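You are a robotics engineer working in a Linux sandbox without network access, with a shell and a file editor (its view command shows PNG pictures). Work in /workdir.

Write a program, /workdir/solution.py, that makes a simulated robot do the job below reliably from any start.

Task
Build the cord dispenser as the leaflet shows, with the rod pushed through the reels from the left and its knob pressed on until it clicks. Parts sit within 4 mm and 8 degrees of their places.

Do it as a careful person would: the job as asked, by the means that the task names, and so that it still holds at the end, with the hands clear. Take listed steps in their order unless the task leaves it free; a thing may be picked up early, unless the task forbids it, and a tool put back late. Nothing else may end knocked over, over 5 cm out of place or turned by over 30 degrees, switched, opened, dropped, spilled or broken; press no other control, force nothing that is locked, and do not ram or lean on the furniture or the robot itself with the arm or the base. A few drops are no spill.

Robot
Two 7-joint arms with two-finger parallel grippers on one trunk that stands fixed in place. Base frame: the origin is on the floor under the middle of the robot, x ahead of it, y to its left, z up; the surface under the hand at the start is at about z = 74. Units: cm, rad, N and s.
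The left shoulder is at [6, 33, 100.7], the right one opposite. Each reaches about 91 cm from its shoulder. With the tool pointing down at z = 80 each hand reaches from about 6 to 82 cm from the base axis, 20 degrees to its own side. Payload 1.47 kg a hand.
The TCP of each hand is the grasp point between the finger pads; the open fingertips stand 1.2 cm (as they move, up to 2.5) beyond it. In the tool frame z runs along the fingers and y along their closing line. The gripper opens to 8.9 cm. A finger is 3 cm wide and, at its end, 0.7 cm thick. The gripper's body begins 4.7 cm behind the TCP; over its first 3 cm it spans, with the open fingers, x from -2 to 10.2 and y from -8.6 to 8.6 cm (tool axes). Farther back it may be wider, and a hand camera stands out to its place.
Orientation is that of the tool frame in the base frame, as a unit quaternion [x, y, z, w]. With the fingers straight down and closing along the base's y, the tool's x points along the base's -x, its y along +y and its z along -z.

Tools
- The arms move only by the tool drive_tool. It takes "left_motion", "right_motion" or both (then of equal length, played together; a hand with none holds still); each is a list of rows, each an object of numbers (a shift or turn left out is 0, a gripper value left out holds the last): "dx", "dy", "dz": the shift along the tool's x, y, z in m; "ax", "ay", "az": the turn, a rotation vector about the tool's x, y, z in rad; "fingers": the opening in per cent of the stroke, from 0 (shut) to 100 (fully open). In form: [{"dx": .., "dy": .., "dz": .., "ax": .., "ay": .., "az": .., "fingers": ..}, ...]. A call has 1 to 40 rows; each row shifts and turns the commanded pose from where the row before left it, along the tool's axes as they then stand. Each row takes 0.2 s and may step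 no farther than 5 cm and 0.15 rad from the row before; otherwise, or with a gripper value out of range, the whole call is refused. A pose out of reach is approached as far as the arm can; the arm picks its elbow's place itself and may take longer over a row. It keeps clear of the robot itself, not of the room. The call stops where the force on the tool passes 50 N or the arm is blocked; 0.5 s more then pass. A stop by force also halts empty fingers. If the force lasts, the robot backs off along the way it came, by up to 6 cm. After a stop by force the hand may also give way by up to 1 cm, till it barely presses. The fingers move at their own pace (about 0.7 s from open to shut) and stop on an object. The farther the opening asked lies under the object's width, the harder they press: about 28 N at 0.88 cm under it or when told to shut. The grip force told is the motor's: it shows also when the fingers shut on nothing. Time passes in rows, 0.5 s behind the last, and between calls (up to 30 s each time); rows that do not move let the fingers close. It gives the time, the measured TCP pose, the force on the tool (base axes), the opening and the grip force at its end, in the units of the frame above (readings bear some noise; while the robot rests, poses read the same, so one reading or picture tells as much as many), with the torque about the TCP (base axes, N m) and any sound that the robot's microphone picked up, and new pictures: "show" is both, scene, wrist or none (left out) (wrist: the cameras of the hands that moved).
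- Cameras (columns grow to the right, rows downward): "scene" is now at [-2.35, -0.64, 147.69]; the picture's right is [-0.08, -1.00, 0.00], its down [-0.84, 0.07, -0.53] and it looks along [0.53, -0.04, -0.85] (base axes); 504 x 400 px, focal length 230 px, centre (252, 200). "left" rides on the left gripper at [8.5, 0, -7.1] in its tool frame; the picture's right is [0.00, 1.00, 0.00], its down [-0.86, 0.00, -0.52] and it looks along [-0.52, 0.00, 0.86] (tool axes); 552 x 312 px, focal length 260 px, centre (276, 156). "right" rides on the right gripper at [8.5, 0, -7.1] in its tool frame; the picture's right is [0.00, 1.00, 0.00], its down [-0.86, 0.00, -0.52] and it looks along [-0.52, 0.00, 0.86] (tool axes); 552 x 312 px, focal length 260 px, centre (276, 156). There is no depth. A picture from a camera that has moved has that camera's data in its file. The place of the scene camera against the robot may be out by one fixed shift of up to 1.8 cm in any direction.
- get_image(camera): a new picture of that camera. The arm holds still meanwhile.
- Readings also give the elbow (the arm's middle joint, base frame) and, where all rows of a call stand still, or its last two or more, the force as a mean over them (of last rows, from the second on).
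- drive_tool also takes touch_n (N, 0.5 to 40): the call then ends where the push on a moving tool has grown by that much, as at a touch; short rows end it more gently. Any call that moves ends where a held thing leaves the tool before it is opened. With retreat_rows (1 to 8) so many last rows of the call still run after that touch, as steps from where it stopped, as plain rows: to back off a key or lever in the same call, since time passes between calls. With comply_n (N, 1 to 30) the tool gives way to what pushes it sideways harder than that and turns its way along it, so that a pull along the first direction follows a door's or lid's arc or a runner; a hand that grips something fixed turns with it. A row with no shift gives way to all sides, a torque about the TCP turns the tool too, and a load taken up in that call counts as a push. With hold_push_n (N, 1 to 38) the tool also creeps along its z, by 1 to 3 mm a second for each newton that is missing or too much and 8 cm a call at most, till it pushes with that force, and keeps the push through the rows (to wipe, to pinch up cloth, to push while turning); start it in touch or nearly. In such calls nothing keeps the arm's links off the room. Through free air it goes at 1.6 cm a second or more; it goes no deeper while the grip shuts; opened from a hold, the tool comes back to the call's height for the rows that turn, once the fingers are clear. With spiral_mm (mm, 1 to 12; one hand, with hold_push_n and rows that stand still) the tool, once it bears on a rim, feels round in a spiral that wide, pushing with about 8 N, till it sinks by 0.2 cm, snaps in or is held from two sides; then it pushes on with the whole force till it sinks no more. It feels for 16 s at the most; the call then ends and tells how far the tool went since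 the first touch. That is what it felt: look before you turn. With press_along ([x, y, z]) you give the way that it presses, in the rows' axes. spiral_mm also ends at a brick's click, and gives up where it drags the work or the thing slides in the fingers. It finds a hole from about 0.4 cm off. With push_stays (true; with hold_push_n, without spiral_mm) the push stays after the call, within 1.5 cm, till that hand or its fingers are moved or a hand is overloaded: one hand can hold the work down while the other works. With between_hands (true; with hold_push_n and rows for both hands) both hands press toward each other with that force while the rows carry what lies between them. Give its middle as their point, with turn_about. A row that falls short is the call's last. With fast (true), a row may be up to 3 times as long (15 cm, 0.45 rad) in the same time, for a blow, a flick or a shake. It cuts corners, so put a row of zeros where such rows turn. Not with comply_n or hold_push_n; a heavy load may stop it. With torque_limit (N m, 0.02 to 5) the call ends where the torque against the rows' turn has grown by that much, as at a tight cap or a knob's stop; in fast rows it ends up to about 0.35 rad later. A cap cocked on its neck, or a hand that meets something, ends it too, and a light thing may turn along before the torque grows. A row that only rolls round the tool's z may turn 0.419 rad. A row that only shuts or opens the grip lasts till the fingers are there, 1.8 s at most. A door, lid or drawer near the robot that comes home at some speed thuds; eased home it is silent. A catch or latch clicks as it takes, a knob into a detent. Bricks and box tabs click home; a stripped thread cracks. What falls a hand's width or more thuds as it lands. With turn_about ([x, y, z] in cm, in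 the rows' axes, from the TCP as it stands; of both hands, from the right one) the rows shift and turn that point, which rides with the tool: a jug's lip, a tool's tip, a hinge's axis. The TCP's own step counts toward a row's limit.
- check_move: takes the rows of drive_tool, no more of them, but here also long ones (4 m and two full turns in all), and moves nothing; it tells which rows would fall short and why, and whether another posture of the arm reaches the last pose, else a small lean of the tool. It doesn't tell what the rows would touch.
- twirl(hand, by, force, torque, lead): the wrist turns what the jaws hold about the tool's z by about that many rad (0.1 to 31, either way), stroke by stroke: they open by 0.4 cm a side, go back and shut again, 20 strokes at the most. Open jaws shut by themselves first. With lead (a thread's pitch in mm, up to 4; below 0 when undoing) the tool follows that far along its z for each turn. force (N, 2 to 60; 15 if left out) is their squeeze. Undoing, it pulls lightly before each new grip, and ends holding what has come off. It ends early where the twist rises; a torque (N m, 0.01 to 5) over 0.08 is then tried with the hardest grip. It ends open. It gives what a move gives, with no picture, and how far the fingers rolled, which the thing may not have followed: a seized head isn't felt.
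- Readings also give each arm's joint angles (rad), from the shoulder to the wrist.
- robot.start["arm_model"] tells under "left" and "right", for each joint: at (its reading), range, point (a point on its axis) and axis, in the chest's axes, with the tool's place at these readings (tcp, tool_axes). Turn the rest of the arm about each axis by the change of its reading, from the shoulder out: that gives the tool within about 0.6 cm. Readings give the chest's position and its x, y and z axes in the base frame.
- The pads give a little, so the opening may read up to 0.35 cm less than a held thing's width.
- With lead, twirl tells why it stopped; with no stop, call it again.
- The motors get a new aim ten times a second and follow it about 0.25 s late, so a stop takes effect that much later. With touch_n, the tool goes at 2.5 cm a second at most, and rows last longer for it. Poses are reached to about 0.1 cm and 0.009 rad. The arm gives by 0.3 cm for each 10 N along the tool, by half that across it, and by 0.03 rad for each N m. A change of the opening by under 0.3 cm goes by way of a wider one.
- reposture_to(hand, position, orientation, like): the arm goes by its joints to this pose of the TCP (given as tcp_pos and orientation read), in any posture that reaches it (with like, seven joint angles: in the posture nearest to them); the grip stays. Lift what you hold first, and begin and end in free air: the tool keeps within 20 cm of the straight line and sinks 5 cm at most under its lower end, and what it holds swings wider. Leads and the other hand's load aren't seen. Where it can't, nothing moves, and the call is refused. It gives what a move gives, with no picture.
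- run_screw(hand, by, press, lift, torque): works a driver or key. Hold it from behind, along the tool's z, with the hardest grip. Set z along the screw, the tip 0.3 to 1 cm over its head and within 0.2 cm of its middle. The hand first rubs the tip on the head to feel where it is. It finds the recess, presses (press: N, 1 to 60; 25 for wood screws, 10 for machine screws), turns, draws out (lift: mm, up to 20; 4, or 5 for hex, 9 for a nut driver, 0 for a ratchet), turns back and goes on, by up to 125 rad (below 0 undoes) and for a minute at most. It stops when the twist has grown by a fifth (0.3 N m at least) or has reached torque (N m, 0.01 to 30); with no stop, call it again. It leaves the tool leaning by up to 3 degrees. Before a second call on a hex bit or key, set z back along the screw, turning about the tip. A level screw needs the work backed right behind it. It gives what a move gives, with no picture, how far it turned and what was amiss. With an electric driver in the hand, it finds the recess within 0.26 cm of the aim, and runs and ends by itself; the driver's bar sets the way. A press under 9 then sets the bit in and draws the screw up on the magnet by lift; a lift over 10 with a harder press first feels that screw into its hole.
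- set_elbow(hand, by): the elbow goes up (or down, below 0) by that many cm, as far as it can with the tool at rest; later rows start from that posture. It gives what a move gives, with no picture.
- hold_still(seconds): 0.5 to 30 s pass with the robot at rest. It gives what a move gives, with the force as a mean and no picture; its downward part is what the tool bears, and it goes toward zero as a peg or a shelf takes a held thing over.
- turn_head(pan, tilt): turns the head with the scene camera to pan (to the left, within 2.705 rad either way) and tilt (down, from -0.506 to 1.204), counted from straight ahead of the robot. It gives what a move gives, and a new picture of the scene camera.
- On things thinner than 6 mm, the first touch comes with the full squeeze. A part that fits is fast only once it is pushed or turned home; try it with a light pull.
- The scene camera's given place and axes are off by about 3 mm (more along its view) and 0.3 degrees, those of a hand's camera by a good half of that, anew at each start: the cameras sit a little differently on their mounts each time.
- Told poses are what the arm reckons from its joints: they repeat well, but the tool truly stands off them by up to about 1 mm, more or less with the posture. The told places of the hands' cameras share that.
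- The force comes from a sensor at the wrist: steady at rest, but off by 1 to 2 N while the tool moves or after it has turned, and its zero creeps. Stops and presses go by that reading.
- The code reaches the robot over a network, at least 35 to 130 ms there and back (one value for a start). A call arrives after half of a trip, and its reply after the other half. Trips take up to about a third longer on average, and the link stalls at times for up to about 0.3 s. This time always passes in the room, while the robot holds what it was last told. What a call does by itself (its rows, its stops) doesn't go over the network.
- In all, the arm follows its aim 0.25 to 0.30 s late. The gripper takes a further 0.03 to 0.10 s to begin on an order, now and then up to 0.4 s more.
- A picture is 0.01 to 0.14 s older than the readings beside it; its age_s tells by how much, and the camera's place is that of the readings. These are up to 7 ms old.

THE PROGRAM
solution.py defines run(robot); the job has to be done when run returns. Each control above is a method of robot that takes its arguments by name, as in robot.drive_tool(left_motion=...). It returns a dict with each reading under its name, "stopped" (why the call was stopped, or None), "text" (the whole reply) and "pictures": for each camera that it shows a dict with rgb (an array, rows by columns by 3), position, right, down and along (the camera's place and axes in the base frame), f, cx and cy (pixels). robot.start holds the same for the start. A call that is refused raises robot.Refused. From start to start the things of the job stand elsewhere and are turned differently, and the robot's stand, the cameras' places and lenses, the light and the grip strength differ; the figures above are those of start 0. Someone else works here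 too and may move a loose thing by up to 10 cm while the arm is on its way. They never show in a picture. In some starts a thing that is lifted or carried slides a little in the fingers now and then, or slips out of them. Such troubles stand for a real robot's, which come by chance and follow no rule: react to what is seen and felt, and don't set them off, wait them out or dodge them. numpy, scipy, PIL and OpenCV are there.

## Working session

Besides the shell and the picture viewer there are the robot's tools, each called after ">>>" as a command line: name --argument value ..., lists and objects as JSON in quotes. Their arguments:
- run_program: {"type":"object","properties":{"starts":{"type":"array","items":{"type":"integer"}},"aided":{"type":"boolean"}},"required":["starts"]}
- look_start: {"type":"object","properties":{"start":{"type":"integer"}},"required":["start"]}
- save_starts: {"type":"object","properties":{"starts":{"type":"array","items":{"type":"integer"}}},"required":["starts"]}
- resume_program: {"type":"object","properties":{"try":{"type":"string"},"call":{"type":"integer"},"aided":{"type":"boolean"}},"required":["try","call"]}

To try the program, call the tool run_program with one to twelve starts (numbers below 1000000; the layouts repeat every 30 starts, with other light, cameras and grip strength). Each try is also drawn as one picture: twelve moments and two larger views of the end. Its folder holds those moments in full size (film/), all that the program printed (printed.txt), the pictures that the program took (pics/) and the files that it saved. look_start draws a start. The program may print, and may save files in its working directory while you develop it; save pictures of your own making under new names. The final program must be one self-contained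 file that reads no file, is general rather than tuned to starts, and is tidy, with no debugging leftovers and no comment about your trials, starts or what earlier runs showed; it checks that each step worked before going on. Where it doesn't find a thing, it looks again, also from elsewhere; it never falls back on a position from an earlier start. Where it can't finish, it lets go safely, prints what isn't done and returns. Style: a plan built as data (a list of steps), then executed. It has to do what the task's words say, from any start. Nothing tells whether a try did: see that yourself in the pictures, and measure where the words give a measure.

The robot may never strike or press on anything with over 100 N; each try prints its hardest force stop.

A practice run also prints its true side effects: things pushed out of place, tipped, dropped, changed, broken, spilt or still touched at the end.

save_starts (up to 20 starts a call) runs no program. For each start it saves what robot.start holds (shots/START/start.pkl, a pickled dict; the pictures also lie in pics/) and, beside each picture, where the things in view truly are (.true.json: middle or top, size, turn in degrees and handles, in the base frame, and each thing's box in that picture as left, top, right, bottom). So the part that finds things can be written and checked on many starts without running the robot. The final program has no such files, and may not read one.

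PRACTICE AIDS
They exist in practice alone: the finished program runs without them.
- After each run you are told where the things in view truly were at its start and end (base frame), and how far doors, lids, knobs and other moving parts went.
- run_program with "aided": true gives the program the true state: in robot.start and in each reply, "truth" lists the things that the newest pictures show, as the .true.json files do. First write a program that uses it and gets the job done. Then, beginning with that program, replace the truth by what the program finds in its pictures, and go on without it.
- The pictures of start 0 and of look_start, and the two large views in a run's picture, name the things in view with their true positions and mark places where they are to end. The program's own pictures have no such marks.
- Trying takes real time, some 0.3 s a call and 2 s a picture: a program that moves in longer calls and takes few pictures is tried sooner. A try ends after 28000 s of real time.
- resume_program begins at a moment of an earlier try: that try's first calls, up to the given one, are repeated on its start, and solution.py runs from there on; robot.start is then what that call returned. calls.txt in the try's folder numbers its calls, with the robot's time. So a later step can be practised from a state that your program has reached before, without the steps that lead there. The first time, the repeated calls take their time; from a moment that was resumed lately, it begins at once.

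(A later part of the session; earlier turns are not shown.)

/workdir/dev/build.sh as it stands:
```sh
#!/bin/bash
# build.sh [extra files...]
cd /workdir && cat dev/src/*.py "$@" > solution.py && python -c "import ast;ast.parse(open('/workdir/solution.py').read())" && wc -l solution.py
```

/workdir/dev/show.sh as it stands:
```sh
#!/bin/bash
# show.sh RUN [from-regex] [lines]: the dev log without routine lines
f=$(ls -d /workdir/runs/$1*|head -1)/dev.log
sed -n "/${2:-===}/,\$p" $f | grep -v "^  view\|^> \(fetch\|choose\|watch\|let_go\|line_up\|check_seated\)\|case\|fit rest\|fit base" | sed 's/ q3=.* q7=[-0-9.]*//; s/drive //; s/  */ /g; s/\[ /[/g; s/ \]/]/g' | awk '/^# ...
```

```bash
cd /workdir; dev/show.sh 026_start26 "=== step 11" 75 | cut -c1-200; echo; dev/show.sh 026_start29 "=== step 9" 40 | cut -c1-200
```

```text
=== step 11 comb on its pins (after call 281)
 way left->left z[-0. -0. -1.] w1.6 o3.8 cpu 0.0
> pick comb
 fit comb 0.83 moved [-0.08 0.15 0.03] err[-0.05 -0.01 0.]
#286 t488.9 l n14 {'touch_n': 5} p[28.32 4.45 78.31] F[0. -0.1 0.2] o3.8 g0.0 
 fit comb 0.8 moved [0.02 0. -0.04] rot [0.08 0.08 -0.] err[-0.03 -0.01 -0.04]
#290 t496.4 l n23 {} p[35.07 2.74 87.39] F[0.4 -0.4 0.3] o0.0 g22.3 STOP row 19 (left hand): the held thing left the tool; the commanded pose is now the 
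!!! a part slipped out of the fingers
> recover
=== step 11 comb on its pins (after call 290)
> hunt comb
 locate comb 0.74 at [31.63 4.5 75.58] up [-0.01 0.01 1.] err[0.03 0.1 0.08] cpu 1.0
#298 t520.4 repos r n0 {} p[35.99 -30.01 97.97] F[0.6 0.2 -0.7] o8.88 g0.0 
 locate comb 0.76 at [31.58 4.43 75.45] up [-0. 0.02 1.] err[-0.02 0.03 -0.05] cpu 0.7
 way left->left z[0.01 -0.02 -1.] w1.6 o3.8 cpu 0.0
> pick comb
 fit comb 0.79 moved [0.04 -0.05 0.] err[0.02 -0.02 0.]
#310 t543.8 l n14 {'touch_n': 5} p[31.6 4.5 78.31] F[0. 0.2 -0.1] o3.76 g0.2 
 fit comb 0.75 moved [-0.02 0.01 -0.01] rot [-0.01 0.08 -0.06] err[0.01 -0.01 -0.01]
#314 t549.7 l n14 {} p[37.96 1.71 87.45] F[0.9 -0.6 -0.2] o0.0 g23.0 STOP row 10 (left hand): the held thing left the tool; the commanded pose is now the ['heard: thud']
!!! a part slipped out of the fingers
> recover
=== step 11 comb on its pins (after call 314)
#316 t560.1 repos l n0 {} p[41.5 -4.34 101.03] F[2.2 -2.3 -2.3] o8.88 g0.0 
 search base 0.58 at [48.15 -0.7 74.] err[0.05 0.1 0.08]
> hunt comb
 locate comb 0.71 at [33.9 3.38 75.62] up [-0.02 0.08 1.] err[0.1 -0.02 0.12] cpu 1.5
 locate comb 0.80 at [33.82 3.44 75.45] up [0. 0.02 1.] err[0.02 0.04 -0.05] cpu 1.2
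 way left->left z[0.01 -0.02 -1.] w1.6 o3.8 cpu 0.0
> pick comb
 fit comb 0.79 moved [0.05 -0.07 -0.] err[0.07 -0.02 -0.]
#332 t591.0 l n13 {'touch_n': 5} p[33.83 3.48 78.23] F[-0.1 0.1 0.1] o3.76 g0.1 
 fit comb 0.0 moved [-0.01 -0.12 0.02] rot [-0.01 0.01 -0.42] err[4.75 -6.64 0.01]
!!! the comb is not between the fingers
> recover
=== step 11 comb on its pins (after call 334)
> hunt comb
 locate comb 0.77 at [29.06 10.04 75.55] up [-0.01 -0.01 1.] err[-0.04 0.14 0.05] cpu 1.3
 locate comb 0.75 at [29.07 9.95 75.48] up [-0.01 0.02 1.] err[-0.03 0.05 -0.02] cpu 0.8
 way left->left z[0.02 -0.02 -1.] w1.6 o3.8 cpu 0.0
> pick comb
 fit comb 0.77 moved [0.01 -0.06 0.01] err[-0.01 -0.01 0.01]
#352 t636.7 l n14 {'touch_n': 5} p[28.99 10.02 78.38] F[0. -0.2 0.4] o3.8 g0.0 
 fit comb 0.76 moved [-0.02 0.04 -0.] rot [-0.03 0.16 -0.23] err[-0.03 0.03 0.]
 held2 comb [0.82] first 0.82 n1 moved [-0. -0.01 0.08] nominal+ [-0. -0.01 0.08] rot [-0.36 -0. 0.18] err[-0. 0. 0.02]
#362 t652.5 l n11 {'touch_n': 5} p[43.88 -0.83 82.09] F[0. 0. -0.4] o1.6 g28.1 
 held2 comb [0.83] first 0.83 n1 moved [-0. -0.01 0.02] nominal+ [-0. -0.02 0.1] rot [0.25 0. 0.14] err[0.04 -0.02 -0.]
#366 t656.4 l n10 {'touch_n': 5} p[43.9 -0.76 81.34] F[-0.3 0.2 -0.4] o1.6 g27.7 STOP row 5 (left hand): touch asked; the c 
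 offset comb [0.02 -0.01 1.3] rot [-0.13 -0.03 0.02]
#367 t674.5 l n3 {'hold_push_n': 8, 'spiral_mm': 3, 'press_along': [-0.004247227448732684, -0.0014024052951302924, 0.9999899971091645]} p[43.77 -0.17 79.93] F[-2.5 1. 8.7] o1.6 g27.8 {'left_
 offset comb [-0.57 -0.12 -0.12] rot [0.2 -0.02 -2.98]
> review comb
 reviewed comb [0.83, 0.51] off [-0.06 0.03 -0.08] err[0.01 -0.03 -0.05]
=== step 12 hands clear (after call 371)
> recover

=== step 9 knob on the rod (after call 227)
> review rod
 offset rod [-0.07 0.05 -0.07] rot [0. -0.03 -0.12]
 reviewed rod [0.7, 0.7, 0.34] off [-0.07 0.05 -0.07] err[0.11 0.14 -0.07]
 way right->right z[-0.43 0. -0.9] w2.2 o4.4 cpu 0.3
> pick knob
 fit knob 0.89 moved [-0.13 -0.06 -0.01] err[-0.15 0.01 -0.05]
#235 t426.3 r n14 {'touch_n': 5} p[43.77 -18.23 77.29] F[-0.3 0.2 0.] o4.44 g0.0 
 fit knob 0.9 moved [-0.05 0.02 0.02] rot [-0. -0.04 -0.] err[-0.2 0.03 -0.03]
#239 t433.4 r n22 {} p[45.63 -15.78 86.36] F[-2.8 -2.2 0.2] o0.0 g18.3 STOP row 18 (right hand): the held thing left the tool; the commanded pose is now th ['heard: thud']
!!! a part slipped out of the fingers
> recover
=== step 9 knob on the rod (after call 239)
> review rod
 offset rod [-0.07 0.05 -0.07] rot [0. -0.03 -0.09]
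 reviewed rod [0.72, 0.72, 0.39] off [-0.03 0.05 -0.07] err[0.09 0.1 -0.07]
#244 t441.2 repos r n0 {} p[48.98 -19.79 101.04] F[-2.8 -0.1 0.] o8.88 g0.0 
> hunt knob
 locate knob 0.63 at [30.64 -8.18 74.68] up [-0.99 -0.13 0.03] err[-0.16 0.02 -0.42] cpu 1.0
 search rest 0.53 at [36.73 21.24 73.99] err[1.63 -2.06 -1.01]
 locate knob 0.77 at [30.78 -8.22 75.08] up [-0.99 -0.13 0.03] err[-0.02 -0.02 -0.02] cpu 1.3
 way right->None z[0.05 -0.13 -0.99] w2.2 o4.4 cpu 1.0
> pick knob
#259 t469.2 repos r n0 {} p[31.18 -6.66 86.21] F[-0.3 0.8 2.1] o4.4 g0.0 
 fit knob 0.81 moved [-0.05 -0.01 -0.02] err[-0.06 -0.04 -0.05]
#263 t474.8 r n14 {'touch_n': 5} p[31.52 -7.68 76.79] F[-0.3 -0.1 0.2] o4.4 g0.1 
 fit knob 0.7 moved [0.07 0.05 0.02] rot [0.03 -0.07 -0.12] err[0. 0.01 -0.03]
> put_down knob
#269 t486.6 r n13 {'touch_n': 3} p[33.76 -2.27 76.88] F[-0.5 0.3 0.8] o2.15 g25.2 STOP row 13 (right hand): touch asked; the 
> hunt knob
 locate knob 0.83 at [34.58 -2.91 75.09] up [-0.99 -0.15 0.02] err[-0.02 0.09 -0.01] cpu 1.1
#281 t516.0 repos r n0 {} p[38.58 -5.3 87.22] F[0.5 0.9 -1.4] o8.88 g0.1 
#286 t529.5 repos r n0 {} p[35.54 0.18 87.77] F[-0.4 -1.1 -1.7] o8.88 g0.2 
 locate knob 0.89 at [34.61 -2.95 75.13] up [-1. 0. 0.01] err[0.01 0.05 0.03] cpu 1.9
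 way right->right z[0. -0.01 -1.] w2.2 o4.4 cpu 0.0
> pick knob
 fit knob 0.9 moved [-0.01 -0.06 -0.07] err[0. -0.01 -0.08]
#293 t542.2 r n13 {'touch_n': 5} p[34.31 -2.02 76.54] F[-0.1 0. -0.1] o4.44 g0.0 
 fit knob 0.81 moved [-0. -0.08 -0.05] rot [0.02 0. -0.72] err[0.01 -0.08 -0.14]
#301 t565.9 repos l n0 {} p[36.22 -1.97 91.9] F[-0.5 -1. 0.4] o8.88 g0.0 
```

```bash
cd /workdir; dev/build.sh dev/hooks.py
```

```text
2148 solution.py
```

>>> run_program --starts '[28,30,31,32,33,35,38,42,45,46,47,58]' --aided true

```text
start 28: the program ran to its end; ended at 2726 s after 1107 calls; force stops 0; side effects: none; picture: runs/027_start28/film.png
truly, at the start (base frame, cm): dispenser base middle [40.7, 2.5, 77.1], turned 78.0 degrees; divider middle [29.2, 27.3, 76.6], turned -79.0 degrees; divider middle [30.5, 20.4, 76.6], turned -79.0 degrees; red cord reel middle [45.6, -29.0, 75.5], turned 76.0 degrees; yellow cord reel middle [44.5, -19.7, 75.5], turned 19.0 degrees; blue cord reel middle [32.1, -21.8, 75.5], turned -83.0 degrees; reel rod middle [35.5, 26.1, 76.7], turned 10.0 degrees; cord comb middle [40.3, -10.0, 75.5], turned 178.0 degrees; rod knob middle [37.8, -15.3, 75.1], turned -168.0 degrees; parts rest middle [32.0, 24.3, 75.4], turned -79.0 degrees; yellow sample case middle [40.0, -42.5, 74.8], turned -6.0 degrees; leaflet middle [73.2, -2.9, 87.3], turned -76.0 degrees
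truly, at the end (base frame, cm): dispenser base middle [46.4, 6.3, 77.1], turned -91.0 degrees; divider middle [47.6, 8.4, 77.4], turned -91.0 degrees; divider middle [47.5, 4.2, 77.4], turned -91.0 degrees; red cord reel middle [47.6, 10.5, 78.6], turned 179.0 degrees; yellow cord reel middle [47.5, 6.1, 78.6], turned -1.0 degrees; blue cord reel middle [47.5, 2.0, 78.6], turned 179.0 degrees; reel rod middle [49.0, 24.0, 74.8], turned -101.0 degrees; cord comb middle [40.3, -10.0, 75.5], turned 178.0 degrees; rod knob middle [37.8, -15.3, 75.1], turned -168.0 degrees; parts rest middle [32.0, 24.3, 75.4], turned -79.0 degrees; yellow sample case middle [40.0, -42.5, 74.8], turned -6.0 degrees; brown mailer left inner wall middle [38.7, -53.6, 74.1], turned to 0.0 degrees (shut 90.0, open 0.0); brown mailer left wall top middle [38.7, -57.0, 74.1], turned to 0.0 degrees (shut 90.0, open 0.0); brown mailer left outer wall middle [38.7, -60.5, 74.1], turned to -0.0 degrees (shut 90.0, open 0.0); brown mailer left front ear middle [30.3, -61.6, 74.1], turned to -0.0 degrees (shut 90.0, open 0.0); leaflet middle [73.2, -2.9, 87.3], turned -76.0 degrees
truly, parts that move: brown mailer left inner wall turns from 90 (shut) to 0 (open) degrees: 0 at the start, 0 to 0 on the way, 0 at the end; brown mailer left wall top turns from 90 (shut) to 0 (open) degrees: 0 at the start, 0 to 0 on the way, 0 at the end; brown mailer left outer wall turns from 90 (shut) to 0 (open) degrees: -0 at the start, -0 to -0 on the way, -0 at the end; brown mailer left back ear turns from 90 (shut) to 0 (open) degrees: 0 at the start, 0 to 0 on the way, 0 at the end; brown mailer left front ear turns from 90 (shut) to 0 (open) degrees: -0 at the start, -0 to -0 on the way, -0 at the end
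Trouble on the way to 'rod started from the left': the rod has turned in the fingers.
Trouble on the way to 'rod started from the left': the rod could not be brought into the right grip.
Trouble on the way to 'rod started from the left': the rod could not be brought into the right grip.
Trouble on the way to 'rod started from the left': the rod could not be brought into the right grip.
Trouble on the way to 'rod started from the left': the rod could not be brought into the right grip.
Trouble on the way to 'rod started from the left': the rod could not be brought into the right grip.
Trouble on the way to 'rod started from the left': the rod could not be brought into the right grip.
Trouble on the way to 'rod started from the left': the rod could not be brought into the right grip.
Trouble on the way to 'rod started from the left': the rod could not be brought into the right grip.
Not done: rod started from the left; rod pushed through the reels; knob on the rod; knob pressed on until it clicks; comb on its pins
calls 1107 views 259 real 3068 cpu 700

start 30: the program ran to its end; ended at 554 s after 323 calls; force stops 0; side effects: none; picture: runs/027_start30/film.png
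truly, at the start (base frame, cm): dispenser base middle [53.6, -3.4, 77.1], turned 90.0 degrees; divider middle [42.1, 25.4, 76.6], turned -93.0 degrees; divider middle [41.7, 18.4, 76.6], turned -93.0 degrees; red cord reel middle [34.4, -35.7, 75.5], turned -68.0 degrees; yellow cord reel middle [44.5, -20.8, 75.5], turned -84.0 degrees; blue cord reel middle [37.7, -11.2, 75.5], turned -90.0 degrees; reel rod middle [48.0, 22.7, 76.7], turned -3.0 degrees; cord comb middle [30.4, 0.9, 75.5], turned 109.0 degrees; rod knob middle [55.9, -22.0, 75.1], turned -111.0 degrees; parts rest middle [44.2, 21.8, 75.4], turned -93.0 degrees; yellow sample case middle [45.0, -42.5, 74.8], turned -6.0 degrees; leaflet middle [78.2, 2.7, 87.3], turned -84.0 degrees; green sample case middle [57.0, -49.5, 74.8], turned 5.0 degrees
truly, at the end (base frame, cm): dispenser base middle [53.7, -3.9, 77.1], turned -91.0 degrees; divider middle [54.9, -1.8, 77.4], turned -90.0 degrees; divider middle [54.9, -6.1, 77.4], turned -91.0 degrees; red cord reel middle [54.9, 0.1, 78.7], turned 179.0 degrees; yellow cord reel middle [54.9, -4.2, 78.7], turned 179.0 degrees; blue cord reel middle [54.8, -8.4, 78.7], turned -1.0 degrees; reel rod middle [54.9, -3.6, 78.9], turned -1.0 degrees; cord comb middle [49.5, -3.9, 77.1], turned 89.0 degrees; rod knob middle [54.8, -12.1, 78.9], turned 180.0 degrees; parts rest middle [44.1, 21.8, 75.4], turned -93.0 degrees; yellow sample case middle [45.0, -42.5, 74.8], turned -6.0 degrees; brown mailer left inner wall middle [43.7, -53.6, 74.1], turned to 0.0 degrees (shut 90.0, open 0.0); green sample case middle [57.0, -49.5, 74.8], turned 5.0 degrees; brown mailer left wall top middle [43.7, -57.0, 74.1], turned to 0.0 degrees (shut 90.0, open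 0.0); brown mailer left outer wall middle [43.7, -60.5, 74.1], turned to -0.0 degrees (shut 90.0, open 0.0); brown mailer left front ear middle [35.3, -61.6, 74.1], turned to -0.0 degrees (shut 90.0, open 0.0)
truly, parts that move: brown mailer left inner wall turns from 90 (shut) to 0 (open) degrees: 0 at the start, 0 to 0 on the way, 0 at the end; brown mailer left wall top turns from 90 (shut) to 0 (open) degrees: 0 at the start, 0 to 0 on the way, 0 at the end; brown mailer left outer wall turns from 90 (shut) to 0 (open) degrees: -0 at the start, -0 to -0 on the way, -0 at the end; brown mailer left front ear turns from 90 (shut) to 0 (open) degrees: -0 at the start, -0 to -0 on the way, -0 at the end; brown mailer left back ear turns from 90 (shut) to 0 (open) degrees: 0 at the start, 0 to 0 on the way, 0 at the end
Trouble on the way to 'comb on its pins': the right hand met something on its way.
calls 323 views 95 real 706 cpu 44

start 31: the program ran to its end; ended at 524 s after 312 calls; force stops 0; side effects: none; picture: runs/027_start31/film.png
truly, at the start (base frame, cm): dispenser base middle [52.8, 0.4, 77.1], turned -48.0 degrees; divider middle [44.9, 29.1, 76.6], turned -129.0 degrees; divider middle [40.5, 23.6, 76.6], turned -129.0 degrees; red cord reel middle [37.9, -18.6, 75.5], turned 32.0 degrees; yellow cord reel middle [62.8, -17.0, 75.5], turned -77.0 degrees; blue cord reel middle [53.4, -18.5, 75.5], turned 63.0 degrees; reel rod middle [48.1, 23.5, 76.7], turned -39.0 degrees; cord comb middle [32.7, -1.7, 75.5], turned -79.0 degrees; rod knob middle [63.6, -24.4, 75.1], turned 42.0 degrees; parts rest middle [44.5, 24.9, 75.4], turned -129.0 degrees; yellow sample case middle [50.0, -42.5, 74.8], turned -6.0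 degrees
truly, at the end (base frame, cm): dispenser base middle [52.4, 0.1, 77.1], turned -94.0 degrees; divider middle [53.6, 2.1, 77.4], turned -94.0 degrees; divider middle [53.4, -2.2, 77.4], turned -93.0 degrees; red cord reel middle [53.8, 4.0, 78.7], turned -4.0 degrees; yellow cord reel middle [53.5, -0.2, 78.7], turned -4.0 degrees; blue cord reel middle [53.3, -4.3, 78.7], turned -4.0 degrees; reel rod middle [53.6, 0.3, 78.9], turned -4.0 degrees; cord comb middle [48.2, 0.3, 77.1], turned -93.0 degrees; parts rest middle [44.4, 25.0, 75.4], turned -129.0 degrees; yellow sample case middle [50.0, -42.5, 74.8], turned -6.0 degrees; brown mailer left inner wall middle [48.7, -53.6, 74.1], turned to 0.0 degrees (shut 90.0, open 0.0); brown mailer left wall top middle [48.7, -57.0, 74.1], turned to 0.0 degrees (shut 90.0, open 0.0); brown mailer left front ear middle [40.3, -61.6, 74.1], turned to -0.0 degrees (shut 90.0, open 0.0); green sample case middle [62.0, -49.5, 74.8], turned 5.0 degrees; brown mailer left outer wall middle [48.7, -60.5, 74.1], turned to -0.0 degrees (shut 90.0, open 0.0); brown mailer left back ear middle [57.1, -61.6, 74.1], turned to 0.0 degrees (shut 90.0, open 0.0)
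truly, parts that move: brown mailer left inner wall turns from 90 (shut) to 0 (open) degrees: 0 at the start, 0 to 0 on the way, 0 at the end; brown mailer left wall top turns from 90 (shut) to 0 (open) degrees: 0 at the start, 0 to 0 on the way, 0 at the end; brown mailer left outer wall turns from 90 (shut) to 0 (open) degrees: -0 at the start, -0 to -0 on the way, -0 at the end; brown mailer left front ear turns from 90 (shut) to 0 (open) degrees: -0 at the start, -0 to -0 on the way, -0 at the end; brown mailer left back ear turns from 90 (shut) to 0 (open) degrees: 0 at the start, 0 to 0 on the way, 0 at the end; brown mailer left lid wing turns from 90 (shut) to 0 (open) degrees: 0 at the start, 0 to 0 on the way, 0 at the end
calls 312 views 99 real 734 cpu 50

start 32: the program ran to its end; ended at 553 s after 326 calls; force stops 0; side effects: none; picture: runs/027_start32/film.png
truly, at the start (base frame, cm): dispenser base middle [57.0, 4.6, 77.1], turned 25.0 degrees; divider middle [45.2, 28.8, 76.6], turned -117.0 degrees; divider middle [42.0, 22.5, 76.6], turned -117.0 degrees; red cord reel middle [44.3, -25.6, 75.5], turned -117.0 degrees; yellow cord reel middle [68.6, -18.3, 75.5], turned -126.0 degrees; blue cord reel middle [46.4, -8.9, 75.5], turned 81.0 degrees; reel rod middle [49.4, 23.9, 76.7], turned -27.0 degrees; cord comb middle [59.6, -14.9, 75.5], turned -70.0 degrees; rod knob middle [61.9, -33.4, 75.1], turned -180.0 degrees; brown mailer front wall middle [45.2, -68.5, 74.1], turned to 0.0 degrees (shut 90.0, open 0.0); brown mailer middle [53.7, -68.5, 74.1], turned -90.0 degrees; brown mailer left front ear middle [45.3, -56.6, 74.1], turned to -0.0 degrees (shut 90.0, open 0.0); brown mailer right front ear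 middle [45.3, -80.4, 74.1], turned to -0.0 degrees (shut 90.0, open 0.0); brown mailer left outer wall middle [53.7, -55.5, 74.1], turned to -0.0 degrees (shut 90.0, open 0.0); brown mailer right outer wall middle [53.7, -81.5, 74.1], turned to -0.0 degrees (shut 90.0, open 0.0); brown mailer back wall middle [62.2, -68.5, 74.1], turned to -0.0 degrees (shut 90.0, open 0.0)
truly, at the end (base frame, cm): dispenser base middle [57.1, 6.3, 77.1], turned -90.0 degrees; divider middle [58.2, 8.4, 77.4], turned -90.0 degrees; divider middle [58.3, 4.1, 77.4], turned -90.0 degrees; red cord reel middle [58.2, 10.3, 78.7], turned -180.0 degrees; yellow cord reel middle [58.2, 6.0, 78.7], turned -180.0 degrees; blue cord reel middle [58.2, 1.8, 78.7], turned 0.0 degrees; reel rod middle [58.2, 6.6, 78.9], turned 0.0 degrees; cord comb middle [52.8, 6.3, 77.1], turned -90.0 degrees; parts rest middle [45.5, 24.7, 75.4], turned -117.0 degrees; yellow sample case middle [55.0, -37.5, 74.8], turned -6.0 degrees; brown mailer left inner wall middle [53.7, -48.6, 74.1], turned to 0.0 degrees (shut 90.0, open 0.0); brown mailer left front ear middle [45.3, -56.6, 74.1], turned to -0.0 degrees (shut 90.0, open 0.0); brown mailer left outer wall middle [53.7, -55.5, 74.1], turned to -0.0 degrees (shut 90.0, open 0.0); green sample case middle [67.0, -44.5, 74.8], turned 5.0 degrees; brown mailer left back ear middle [62.1, -56.6, 74.1], turned to 0.0 degrees (shut 90.0, open 0.0)
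truly, parts that move: brown mailer front wall turns from 90 (shut) to 0 (open) degrees: 0 at the start, 0 to 0 on the way, 0 at the end; brown mailer left front ear turns from 90 (shut) to 0 (open) degrees: -0 at the start, -0 to -0 on the way, -0 at the end; brown mailer right front ear turns from 90 (shut) to 0 (open) degrees: -0 at the start, -0 to -0 on the way, -0 at the end; brown mailer left outer wall turns from 90 (shut) to 0 (open) degrees: -0 at the start, -0 to -0 on the way, -0 at the end; brown mailer right outer wall turns from 90 (shut) to 0 (open) degrees: -0 at the start, -0 to -0 on the way, -0 at the end; brown mailer back wall turns from 90 (shut) to 0 (open) degrees: -0 at the start, -0 to -0 on the way, -0 at the end; brown mailer left inner wall turns from 90 (shut) to 0 (open) degrees: 0 at the start, 0 to 0 on the way, 0 at the end; brown mailer left wall top turns from 90 (shut) to 0 (open) degrees: 0 at the start, 0 to 0 on the way, 0 at the end
Trouble on the way to 'comb on its pins': the comb is not between the fingers.
calls 326 views 100 real 722 cpu 53

start 33: the program ran to its end; ended at 525 s after 307 calls; force stops 0; side effects: none; picture: runs/027_start33/film.png
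truly, at the start (base frame, cm): dispenser base middle [44.2, -3.2, 77.1], turned -92.0 degrees; divider middle [39.1, 23.6, 76.6], turned -88.0 degrees; divider middle [39.3, 16.6, 76.6], turned -88.0 degrees; red cord reel middle [39.4, -28.5, 75.5], turned 61.0 degrees; yellow cord reel middle [57.9, -18.4, 75.5], turned 24.0 degrees; blue cord reel middle [36.1, -18.0, 75.5], turned 56.0 degrees; reel rod middle [45.1, 21.4, 76.7], turned 2.0 degrees; cord comb middle [30.6, 20.3, 75.5], turned -95.0 degrees; rod knob middle [50.1, -20.1, 75.1], turned -11.0 degrees; parts rest middle [41.4, 20.1, 75.4], turned -88.0 degrees; yellow sample case middle [45.0, -37.5, 74.8], turned -6.0 degrees; green sample case middle [57.0, -44.5, 74.8], turned 5.0 degrees; brown mailer left inner wall middle [43.7, -48.6, 74.1], turned to 0.0 degrees (shut 90.0, open 0.0); brown mailer left wall top middle [43.7, -52.0, 74.1], turned to 0.0 degrees (shut 90.0, open 0.0); leaflet middle [75.9, 6.9, 87.3], turned -87.0 degrees; brown mailer left outer wall middle [43.7, -55.5, 74.1], turned to -0.0 degrees (shut 90.0, open 0.0)
truly, at the end (base frame, cm): dispenser base middle [44.2, -3.1, 77.1], turned -90.0 degrees; divider middle [45.4, -1.1, 77.4], turned -90.0 degrees; divider middle [45.3, -5.3, 77.4], turned -90.0 degrees; red cord reel middle [45.3, 0.8, 78.7], turned 180.0 degrees; yellow cord reel middle [45.3, -3.4, 78.7], turned 0.0 degrees; blue cord reel middle [45.3, -7.6, 78.7], turned 0.0 degrees; reel rod middle [45.3, -2.9, 78.9], turned 0.0 degrees; cord comb middle [40.0, -3.1, 77.1], turned -90.0 degrees; rod knob middle [45.3, -11.3, 78.9], turned 0.0 degrees; parts rest middle [41.4, 20.1, 75.4], turned -88.0 degrees; yellow sample case middle [45.0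, -37.5, 74.8], turned -6.0 degrees; brown mailer left inner wall middle [43.7, -48.6, 74.1], turned to 0.0 degrees (shut 90.0, open 0.0); brown mailer left wall top middle [43.7, -52.0, 74.1], turned to 0.0 degrees (shut 90.0, open 0.0); green sample case middle [57.0, -44.5, 74.8], turned 5.0 degrees; brown mailer left front ear middle [35.3, -56.6, 74.1], turned to -0.0 degrees (shut 90.0, open 0.0); brown mailer left outer wall middle [43.7, -55.5, 74.1], turned to -0.0 degrees (shut 90.0, open 0.0)
truly, parts that move: brown mailer left inner wall turns from 90 (shut) to 0 (open) degrees: 0 at the start, 0 to 0 on the way, 0 at the end; brown mailer left wall top turns from 90 (shut) to 0 (open) degrees: 0 at the start, 0 to 0 on the way, 0 at the end; brown mailer left outer wall turns from 90 (shut) to 0 (open) degrees: -0 at the start, -0 to -0 on the way, -0 at the end; brown mailer left front ear turns from 90 (shut) to 0 (open) degrees: -0 at the start, -0 to -0 on the way, -0 at the end; brown mailer left back ear turns from 90 (shut) to 0 (open) degrees: 0 at the start, 0 to 0 on the way, 0 at the end
Trouble on the way to 'blue reel in the right bay': the base has moved.
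Trouble on the way to 'blue reel in the right bay': the base has moved.
calls 307 views 101 real 721 cpu 52

start 35: the program ran to its end; ended at 507 s after 300 calls; force stops 0; side effects: none; picture: runs/027_start35/film.png
truly, at the start (base frame, cm): dispenser base middle [40.0, 2.0, 77.1], turned -165.0 degrees; divider middle [45.1, 25.9, 76.6], turned -121.0 degrees; divider middle [41.4, 19.9, 76.6], turned -121.0 degrees; red cord reel middle [49.3, -26.3, 75.5], turned -167.0 degrees; yellow cord reel middle [58.7, 3.0, 75.5], turned 72.0 degrees; blue cord reel middle [40.8, -12.4, 75.5], turned -133.0 degrees; reel rod middle [48.9, 20.8, 76.7], turned -31.0 degrees; cord comb middle [57.7, -13.3, 75.5], turned -174.0 degrees; rod knob middle [55.9, -29.3, 75.1], turned 8.0 degrees; parts rest middle [45.2, 21.8, 75.4], turned -121.0 degrees; leaflet middle [76.8, -3.7, 87.3], turned -89.0 degrees; yellow sample case middle [45.0, -42.5, 74.8], turned -6.0 degrees
truly, at the end (base frame, cm): dispenser base middle [38.1, 1.6, 77.1], turned -79.0 degrees; divider middle [38.8, 3.8, 77.4], turned -79.0 degrees; divider middle [39.6, -0.4, 77.4], turned -79.0 degrees; red cord reel middle [38.4, 5.7, 78.7], turned -169.0 degrees; yellow cord reel middle [39.2, 1.5, 78.7], turned 11.0 degrees; blue cord reel middle [40.0, -2.6, 78.7], turned 11.0 degrees; reel rod middle [39.1, 2.1, 78.9], turned 11.0 degrees; cord comb middle [33.9, 0.8, 77.1], turned 101.0 degrees; rod knob middle [40.7, -6.3, 78.9], turned 11.0 degrees; parts rest middle [45.2, 21.8, 75.4], turned -121.0 degrees; yellow sample case middle [45.0, -42.5, 74.8], turned -6.0 degrees; brown mailer left inner wall middle [43.7, -53.6, 74.1], turned to 0.0 degrees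 (shut 90.0, open 0.0); green sample case middle [57.0, -49.5, 74.8], turned 5.0 degrees; brown mailer left outer wall middle [43.7, -60.5, 74.1], turned to -0.0 degrees (shut 90.0, open 0.0); brown mailer left front ear middle [35.2, -61.6, 74.1], turned to -0.0 degrees (shut 90.0, open 0.0); brown mailer left back ear middle [52.1, -61.6, 74.1], turned to 0.0 degrees (shut 90.0, open 0.0)
truly, parts that move: brown mailer left inner wall turns from 90 (shut) to 0 (open) degrees: 0 at the start, 0 to 0 on the way, 0 at the end; brown mailer left wall top turns from 90 (shut) to 0 (open) degrees: 0 at the start, 0 to 0 on the way, 0 at the end; brown mailer left outer wall turns from 90 (shut) to 0 (open) degrees: -0 at the start, -0 to -0 on the way, -0 at the end; brown mailer left front ear turns from 90 (shut) to 0 (open) degrees: -0 at the start, -0 to -0 on the way, -0 at the end; brown mailer left back ear turns from 90 (shut) to 0 (open) degrees: 0 at the start, 0 to 0 on the way, 0 at the end; brown mailer left lid wing turns from 90 (shut) to 0 (open) degrees: 0 at the start, 0 to 0 on the way, 0 at the end
calls 300 views 93 real 693 cpu 48

start 38: the program ran to its end; ended at 460 s after 282 calls; force stops 0; side effects: none; picture: runs/027_start38/film.png
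truly, at the start (base frame, cm): dispenser base middle [66.7, 2.7, 77.1], turned -92.0 degrees; divider middle [56.7, 28.3, 76.6], turned -111.0 degrees; divider middle [54.2, 21.7, 76.6], turned -111.0 degrees; red cord reel middle [53.8, -33.5, 75.5], turned 142.0 degrees; yellow cord reel middle [75.6, -15.2, 75.5], turned -18.0 degrees; blue cord reel middle [66.8, -23.9, 75.5], turned 29.0 degrees; reel rod middle [61.5, 23.9, 76.7], turned -21.0 degrees; cord comb middle [49.7, -13.1, 75.5], turned -169.0 degrees; rod knob middle [57.2, -19.2, 75.1], turned -114.0 degrees; parts rest middle [57.6, 24.2, 75.4], turned -111.0 degrees; yellow sample case middle [60.0, -42.5, 74.8], turned -6.0 degrees
truly, at the end (base frame, cm): dispenser base middle [66.7, 2.3, 77.1], turned -92.0 degrees; divider middle [67.9, 4.3, 77.4], turned -92.0 degrees; divider middle [67.8, 0.1, 77.4], turned -92.0 degrees; red cord reel middle [68.0, 6.2, 78.7], turned 178.0 degrees; yellow cord reel middle [67.8, 2.0, 78.7], turned 178.0 degrees; blue cord reel middle [67.6, -2.2, 78.7], turned -2.0 degrees; reel rod middle [67.8, 2.5, 78.9], turned -2.0 degrees; cord comb middle [62.4, 2.5, 77.1], turned 87.0 degrees; rod knob middle [67.5, -5.9, 78.9], turned -2.0 degrees; parts rest middle [57.5, 24.2, 75.4], turned -111.0 degrees; yellow sample case middle [60.0, -42.5, 74.8], turned -6.0 degrees; brown mailer left inner wall middle [58.7, -53.6, 74.1], turned to 0.0 degrees (shut 90.0, open 0.0); brown mailer left front ear middle [50.3, -61.6, 74.1], turned to -0.0 degrees (shut 90.0, open 0.0); brown mailer left outer wall middle [58.7, -60.5, 74.1], turned to -0.0 degrees (shut 90.0, open 0.0)
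truly, parts that move: brown mailer left inner wall turns from 90 (shut) to 0 (open) degrees: 0 at the start, 0 to 0 on the way, 0 at the end; brown mailer left outer wall turns from 90 (shut) to 0 (open) degrees: -0 at the start, -0 to -0 on the way, -0 at the end; brown mailer left front ear turns from 90 (shut) to 0 (open) degrees: -0 at the start, -0 to -0 on the way, -0 at the end; brown mailer left wall top turns from 90 (shut) to 0 (open) degrees: 0 at the start, 0 to 0 on the way, 0 at the end; brown mailer left back ear turns from 90 (shut) to 0 (open) degrees: 0 at the start, 0 to 0 on the way, 0 at the end
calls 282 views 89 real 654 cpu 47

start 42: the program ran to its end; ended at 552 s after 315 calls; force stops 0; side effects: none; picture: runs/027_start42/film.png
truly, at the start (base frame, cm): dispenser base middle [37.6, 1.7, 77.1], turned 93.0 degrees; divider middle [35.7, 23.7, 76.6], turned -91.0 degrees; divider middle [35.6, 16.7, 76.6], turned -91.0 degrees; red cord reel middle [35.2, -28.8, 75.5], turned -165.0 degrees; yellow cord reel middle [50.5, -22.1, 75.5], turned -34.0 degrees; blue cord reel middle [39.0, -13.8, 75.5], turned 135.0 degrees; reel rod middle [41.7, 21.3, 76.7], turned -1.0 degrees; cord comb middle [27.0, -16.0, 75.5], turned -64.0 degrees; rod knob middle [42.3, -27.0, 75.1], turned 161.0 degrees; parts rest middle [37.9, 20.2, 75.4], turned -91.0 degrees; yellow sample case middle [40.0, -42.5, 74.8], turned -6.0 degrees; leaflet middle [69.5, -2.0, 87.3], turned -84.0 degrees; green sample case middle [52.0, -49.5, 74.8], turned 5.0 degrees; brown mailer left inner wall middle [38.7, -53.6, 74.1], turned to 0.0 degrees (shut 90.0, open 0.0)
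truly, at the end (base frame, cm): dispenser base middle [45.7, -0.1, 77.1], turned -104.0 degrees; divider middle [47.3, 1.7, 77.4], turned -104.0 degrees; divider middle [46.3, -2.4, 77.4], turned -104.0 degrees; red cord reel middle [47.7, 3.6, 78.7], turned 166.0 degrees; yellow cord reel middle [46.7, -0.6, 78.7], turned -14.0 degrees; blue cord reel middle [45.8, -4.6, 78.7], turned -14.0 degrees; reel rod middle [46.9, 0.0, 78.9], turned -14.0 degrees; cord comb middle [41.5, 1.0, 77.1], turned -103.0 degrees; rod knob middle [44.9, -8.3, 78.9], turned 166.0 degrees; parts rest middle [37.8, 20.2, 75.4], turned -91.0 degrees; yellow sample case middle [40.0, -42.5, 74.8], turned -6.0 degrees; brown mailer left inner wall middle [38.7, -53.6, 74.1], turned to 0.0 degrees (shut 90.0, open 0.0); green sample case middle [52.0, -49.5, 74.8], turned 5.0 degrees; brown mailer left wall top middle [38.7, -57.0, 74.1], turned to 0.0 degrees (shut 90.0, open 0.0); leaflet middle [69.5, -2.0, 87.3], turned -84.0 degrees; brown mailer left outer wall middle [38.7, -60.5, 74.1], turned to -0.0 degrees (shut 90.0, open 0.0)
truly, parts that move: brown mailer left inner wall turns from 90 (shut) to 0 (open) degrees: 0 at the start, 0 to 0 on the way, 0 at the end; brown mailer left wall top turns from 90 (shut) to 0 (open) degrees: 0 at the start, 0 to 0 on the way, 0 at the end; brown mailer left outer wall turns from 90 (shut) to 0 (open) degrees: -0 at the start, -0 to -0 on the way, -0 at the end; brown mailer left front ear turns from 90 (shut) to 0 (open) degrees: -0 at the start, -0 to -0 on the way, -0 at the end; brown mailer left back ear turns from 90 (shut) to 0 (open) degrees: 0 at the start, 0 to 0 on the way, 0 at the end; brown mailer left lid wing turns from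 90 (shut) to 0 (open) degrees: 0 at the start, 0 to 0 on the way, 0 at the end
calls 315 views 101 real 748 cpu 52

start 45: the program ran to its end; ended at 548 s after 307 calls; force stops 0; side effects: none; picture: runs/027_start45/film.png
truly, at the start (base frame, cm): dispenser base middle [50.2, 1.1, 77.1], turned -84.0 degrees; divider middle [57.7, 29.6, 76.6], turned -84.0 degrees; divider middle [58.4, 22.6, 76.6], turned -84.0 degrees; red cord reel middle [43.1, -32.6, 75.5], turned -150.0 degrees; yellow cord reel middle [60.9, -16.6, 75.5], turned -64.0 degrees; blue cord reel middle [48.3, -19.7, 75.5], turned 41.0 degrees; reel rod middle [63.9, 27.8, 76.7], turned 6.0 degrees; cord comb middle [62.1, 4.0, 75.5], turned 98.0 degrees; rod knob middle [56.4, -26.1, 75.1], turned -168.0 degrees; parts rest middle [60.3, 26.3, 75.4], turned -84.0 degrees; leaflet middle [82.7, 6.6, 87.3], turned -104.0 degrees
truly, at the end (base frame, cm): dispenser base middle [50.4, 0.9, 77.1], turned -85.0 degrees; divider middle [51.3, 3.1, 77.4], turned -85.0 degrees; divider middle [51.7, -1.2, 77.4], turned -85.0 degrees; red cord reel middle [51.2, 5.0, 78.7], turned -175.0 degrees; yellow cord reel middle [51.6, 0.7, 78.7], turned 5.0 degrees; blue cord reel middle [52.0, -3.4, 78.7], turned 5.0 degrees; reel rod middle [51.6, 1.3, 78.9], turned 5.0 degrees; cord comb middle [46.2, 0.5, 77.1], turned 95.0 degrees; rod knob middle [52.3, -7.2, 78.9], turned -175.0 degrees; parts rest middle [60.1, 26.3, 75.4], turned -84.0 degrees; yellow sample case middle [50.0, -42.5, 74.8], turned -6.0 degrees; brown mailer left inner wall middle [48.7, -53.6, 74.1], turned to 0.0 degrees (shut 90.0, open 0.0); brown mailer left wall top middle [48.7, -57.0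, 74.1], turned to 0.0 degrees (shut 90.0, open 0.0); brown mailer left front ear middle [40.3, -61.6, 74.1], turned to -0.0 degrees (shut 90.0, open 0.0); brown mailer left outer wall middle [48.7, -60.5, 74.1], turned to -0.0 degrees (shut 90.0, open 0.0); leaflet middle [82.7, 6.6, 87.3], turned -104.0 degrees
truly, parts that move: brown mailer left inner wall turns from 90 (shut) to 0 (open) degrees: 0 at the start, 0 to 0 on the way, 0 at the end; brown mailer left wall top turns from 90 (shut) to 0 (open) degrees: 0 at the start, 0 to 0 on the way, 0 at the end; brown mailer left outer wall turns from 90 (shut) to 0 (open) degrees: -0 at the start, -0 to -0 on the way, -0 at the end; brown mailer left front ear turns from 90 (shut) to 0 (open) degrees: -0 at the start, -0 to -0 on the way, -0 at the end; brown mailer left back ear turns from 90 (shut) to 0 (open) degrees: 0 at the start, 0 to 0 on the way, 0 at the end
Trouble on the way to 'knob on the rod': the knob is not between the fingers.
calls 307 views 98 real 759 cpu 64

start 46: the program ran to its end; ended at 530 s after 306 calls; force stops 0; side effects: none; picture: runs/027_start46/film.png
truly, at the start (base frame, cm): dispenser base middle [46.4, -3.4, 77.1], turned 101.0 degrees; divider middle [39.8, 29.1, 76.6], turned -76.0 degrees; divider middle [41.5, 22.3, 76.6], turned -76.0 degrees; red cord reel middle [41.2, -23.7, 75.5], turned -73.0 degrees; yellow cord reel middle [49.7, -17.6, 75.5], turned -85.0 degrees; blue cord reel middle [39.7, -32.7, 75.5], turned 132.0 degrees; reel rod middle [46.1, 28.2, 76.7], turned 14.0 degrees; cord comb middle [30.1, -3.3, 75.5], turned -39.0 degrees; rod knob middle [47.8, -25.4, 75.1], turned 103.0 degrees; leaflet middle [65.1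, -10.1, 87.3], turned -89.0 degrees; parts rest middle [42.8, 26.2, 75.4], turned -76.0 degrees; yellow sample case middle [40.0, -42.5, 74.8], turned -6.0 degrees
truly, at the end (base frame, cm): dispenser base middle [44.5, 4.5, 77.1], turned -91.0 degrees; divider middle [45.7, 6.6, 77.4], turned -91.0 degrees; divider middle [45.6, 2.3, 77.4], turned -91.0 degrees; red cord reel middle [45.7, 8.6, 78.7], turned 179.0 degrees; yellow cord reel middle [45.6, 4.3, 78.7], turned 179.0 degrees; blue cord reel middle [45.6, 0.1, 78.7], turned 179.0 degrees; reel rod middle [45.7, 4.9, 78.9], turned -1.0 degrees; cord comb middle [40.3, 4.6, 77.1], turned -91.0 degrees; rod knob middle [45.5, -3.6, 78.9], turned -1.0 degrees; parts rest middle [42.8, 26.2, 75.4], turned -76.0 degrees; yellow sample case middle [40.0, -42.5, 74.8], turned -6.0 degrees; brown mailer left inner wall middle [38.7, -53.6, 74.1], turned to 0.0 degrees (shut 90.0, open 0.0); green sample case middle [52.0, -49.5, 74.8], turned 5.0 degrees; brown mailer left wall top middle [38.7, -57.0, 74.1], turned to 0.0 degrees (shut 90.0, open 0.0); leaflet middle [65.1, -10.1, 87.3], turned -89.0 degrees; brown mailer left outer wall middle [38.7, -60.5, 74.1], turned to -0.0 degrees (shut 90.0, open 0.0)
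truly, parts that move: brown mailer left inner wall turns from 90 (shut) to 0 (open) degrees: 0 at the start, 0 to 0 on the way, 0 at the end; brown mailer left wall top turns from 90 (shut) to 0 (open) degrees: 0 at the start, 0 to 0 on the way, 0 at the end; brown mailer left outer wall turns from 90 (shut) to 0 (open) degrees: -0 at the start, -0 to -0 on the way, -0 at the end; brown mailer left back ear turns from 90 (shut) to 0 (open) degrees: 0 at the start, 0 to 0 on the way, 0 at the end
calls 306 views 93 real 722 cpu 48

start 47: the program ran to its end; ended at 514 s after 311 calls; force stops 0; side effects: none; picture: runs/027_start47/film.png
truly, at the start (base frame, cm): dispenser base middle [48.1, 9.6, 77.1], turned -18.0 degrees; divider middle [36.8, 30.9, 76.6], turned -80.0 degrees; divider middle [38.1, 24.0, 76.6], turned -80.0 degrees; red cord reel middle [44.1, -24.3, 75.5], turned -128.0 degrees; yellow cord reel middle [52.0, -4.1, 75.5], turned -49.0 degrees; blue cord reel middle [36.7, -7.7, 75.5], turned -15.0 degrees; reel rod middle [43.2, 29.6, 76.7], turned 10.0 degrees; cord comb middle [32.1, 4.5, 75.5], turned 57.0 degrees; rod knob middle [51.4, -27.3, 75.1], turned 81.0 degrees; parts rest middle [39.7, 27.8, 75.4], turned -80.0 degrees; yellow sample case middle [45.0, -37.5, 74.8], turned -6.0 degrees; leaflet middle [74.6, -0.7, 87.3], turned -92.0 degrees; green sample case middle [57.0, -44.5, 74.8], turned 5.0 degrees
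truly, at the end (base frame, cm): dispenser base middle [48.1, 9.5, 77.1], turned -79.0 degrees; divider middle [48.8, 11.8, 77.4], turned -79.0 degrees; divider middle [49.6, 7.6, 77.4], turned -79.0 degrees; red cord reel middle [48.5, 13.7, 78.7], turned -169.0 degrees; yellow cord reel middle [49.3, 9.5, 78.7], turned 11.0 degrees; blue cord reel middle [50.0, 5.4, 78.7], turned 11.0 degrees; reel rod middle [49.2, 10.0, 78.9], turned 11.0 degrees; cord comb middle [43.9, 8.7, 77.1], turned 101.0 degrees; rod knob middle [50.8, 1.7, 78.9], turned 11.0 degrees; parts rest middle [39.6, 27.8, 75.4], turned -80.0 degrees; yellow sample case middle [45.0, -37.5, 74.8], turned -6.0 degrees; brown mailer left inner wall middle [43.7, -48.6, 74.1], turned to 0.0 degrees (shut 90.0, open 0.0); brown mailer left wall top middle [43.7, -52.0, 74.1], turned to 0.0 degrees (shut 90.0, open 0.0); green sample case middle [57.0, -44.5, 74.8], turned 5.0 degrees; brown mailer left outer wall middle [43.7, -55.5, 74.1], turned to -0.0 degrees (shut 90.0, open 0.0); brown mailer left front ear middle [35.3, -56.6, 74.1], turned to -0.0 degrees (shut 90.0, open 0.0)
truly, parts that move: brown mailer left inner wall turns from 90 (shut) to 0 (open) degrees: 0 at the start, 0 to 0 on the way, 0 at the end; brown mailer left wall top turns from 90 (shut) to 0 (open) degrees: 0 at the start, 0 to 0 on the way, 0 at the end; brown mailer left outer wall turns from 90 (shut) to 0 (open) degrees: -0 at the start, -0 to -0 on the way, -0 at the end; brown mailer left back ear turns from 90 (shut) to 0 (open) degrees: 0 at the start, 0 to 0 on the way, 0 at the end; brown mailer left front ear turns from 90 (shut) to 0 (open) degrees: -0 at the start, -0 to -0 on the way, -0 at the end
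calls 311 views 95 real 720 cpu 50

start 58: the program ran to its end; ended at 494 s after 266 calls; force stops 0; side effects: none; picture: runs/027_start58/film.png
truly, at the start (base frame, cm): dispenser base middle [40.7, 2.5, 77.1], turned 78.0 degrees; divider middle [29.2, 27.3, 76.6], turned -80.0 degrees; divider middle [30.5, 20.4, 76.6], turned -80.0 degrees; red cord reel middle [45.6, -29.0, 75.5], turned 76.0 degrees; yellow cord reel middle [44.5, -19.7, 75.5], turned 19.0 degrees; blue cord reel middle [32.1, -21.8, 75.5], turned -83.0 degrees; reel rod middle [35.5, 26.1, 76.7], turned 10.0 degrees; cord comb middle [40.3, -10.1, 75.5], turned 178.0 degrees; rod knob middle [37.8, -15.4, 75.1], turned -168.0 degrees; parts rest middle [32.1, 24.3, 75.4], turned -80.0 degrees; leaflet middle [73.2, -2.9, 87.3], turned -76.0 degrees
truly, at the end (base frame, cm): dispenser base middle [47.0, 5.9, 77.1], turned -90.0 degrees; divider middle [48.1, 8.0, 77.4], turned -90.0 degrees; red cord reel middle [48.1, 9.9, 78.7], turned 0.0 degrees; yellow cord reel middle [48.1, 5.6, 78.7], turned 0.0 degrees; blue cord reel middle [48.2, 1.5, 78.7], turned -180.0 degrees; reel rod middle [48.1, 6.2, 78.9], turned 0.0 degrees; cord comb middle [40.3, -10.1, 75.5], turned 178.0 degrees; rod knob middle [37.8, -15.4, 75.1], turned -168.0 degrees; parts rest middle [32.0, 24.3, 75.4], turned -79.0 degrees; yellow sample case middle [40.0, -42.5, 74.8], turned -6.0 degrees; brown mailer left inner wall middle [38.7, -53.6, 74.1], turned to 0.0 degrees (shut 90.0, open 0.0); green sample case middle [52.0, -49.5, 74.8], turned 5.0 degrees; brown mailer left wall top middle [38.7, -57.0, 74.1], turned to 0.0 degrees (shut 90.0, open 0.0); brown mailer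 left outer wall middle [38.7, -60.5, 74.1], turned to -0.0 degrees (shut 90.0, open 0.0); brown mailer left front ear middle [30.2, -61.6, 74.1], turned to -0.0 degrees (shut 90.0, open 0.0); leaflet middle [73.2, -2.9, 87.3], turned -76.0 degrees
truly, parts that move: brown mailer left inner wall turns from 90 (shut) to 0 (open) degrees: 0 at the start, 0 to 0 on the way, 0 at the end; brown mailer left wall top turns from 90 (shut) to 0 (open) degrees: 0 at the start, 0 to 0 on the way, 0 at the end; brown mailer left outer wall turns from 90 (shut) to 0 (open) degrees: -0 at the start, -0 to -0 on the way, -0 at the end; brown mailer left front ear turns from 90 (shut) to 0 (open) degrees: -0 at the start, -0 to -0 on the way, -0 at the end; brown mailer left back ear turns from 90 (shut) to 0 (open) degrees: 0 at the start, 0 to 0 on the way, 0 at the end
Trouble on the way to 'knob on the rod': there is no way to take hold of the knob.
Trouble on the way to 'knob on the rod': there is no way to take hold of the knob.
Trouble on the way to 'knob on the rod': there is no way to take hold of the knob.
Trouble on the way to 'knob on the rod': there is no way to take hold of the knob.
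Trouble on the way to 'knob on the rod': there is no way to take hold of the knob.
Trouble on the way to 'knob on the rod': there is no way to take hold of the knob.
Trouble on the way to 'knob on the rod': there is no way to take hold of the knob.
Trouble on the way to 'knob on the rod': there is no way to take hold of the knob.
Trouble on the way to 'knob on the rod': there is no way to take hold of the knob.
Not done: knob on the rod; knob pressed on until it clicks; comb on its pins
calls 266 views 93 real 742 cpu 107
```

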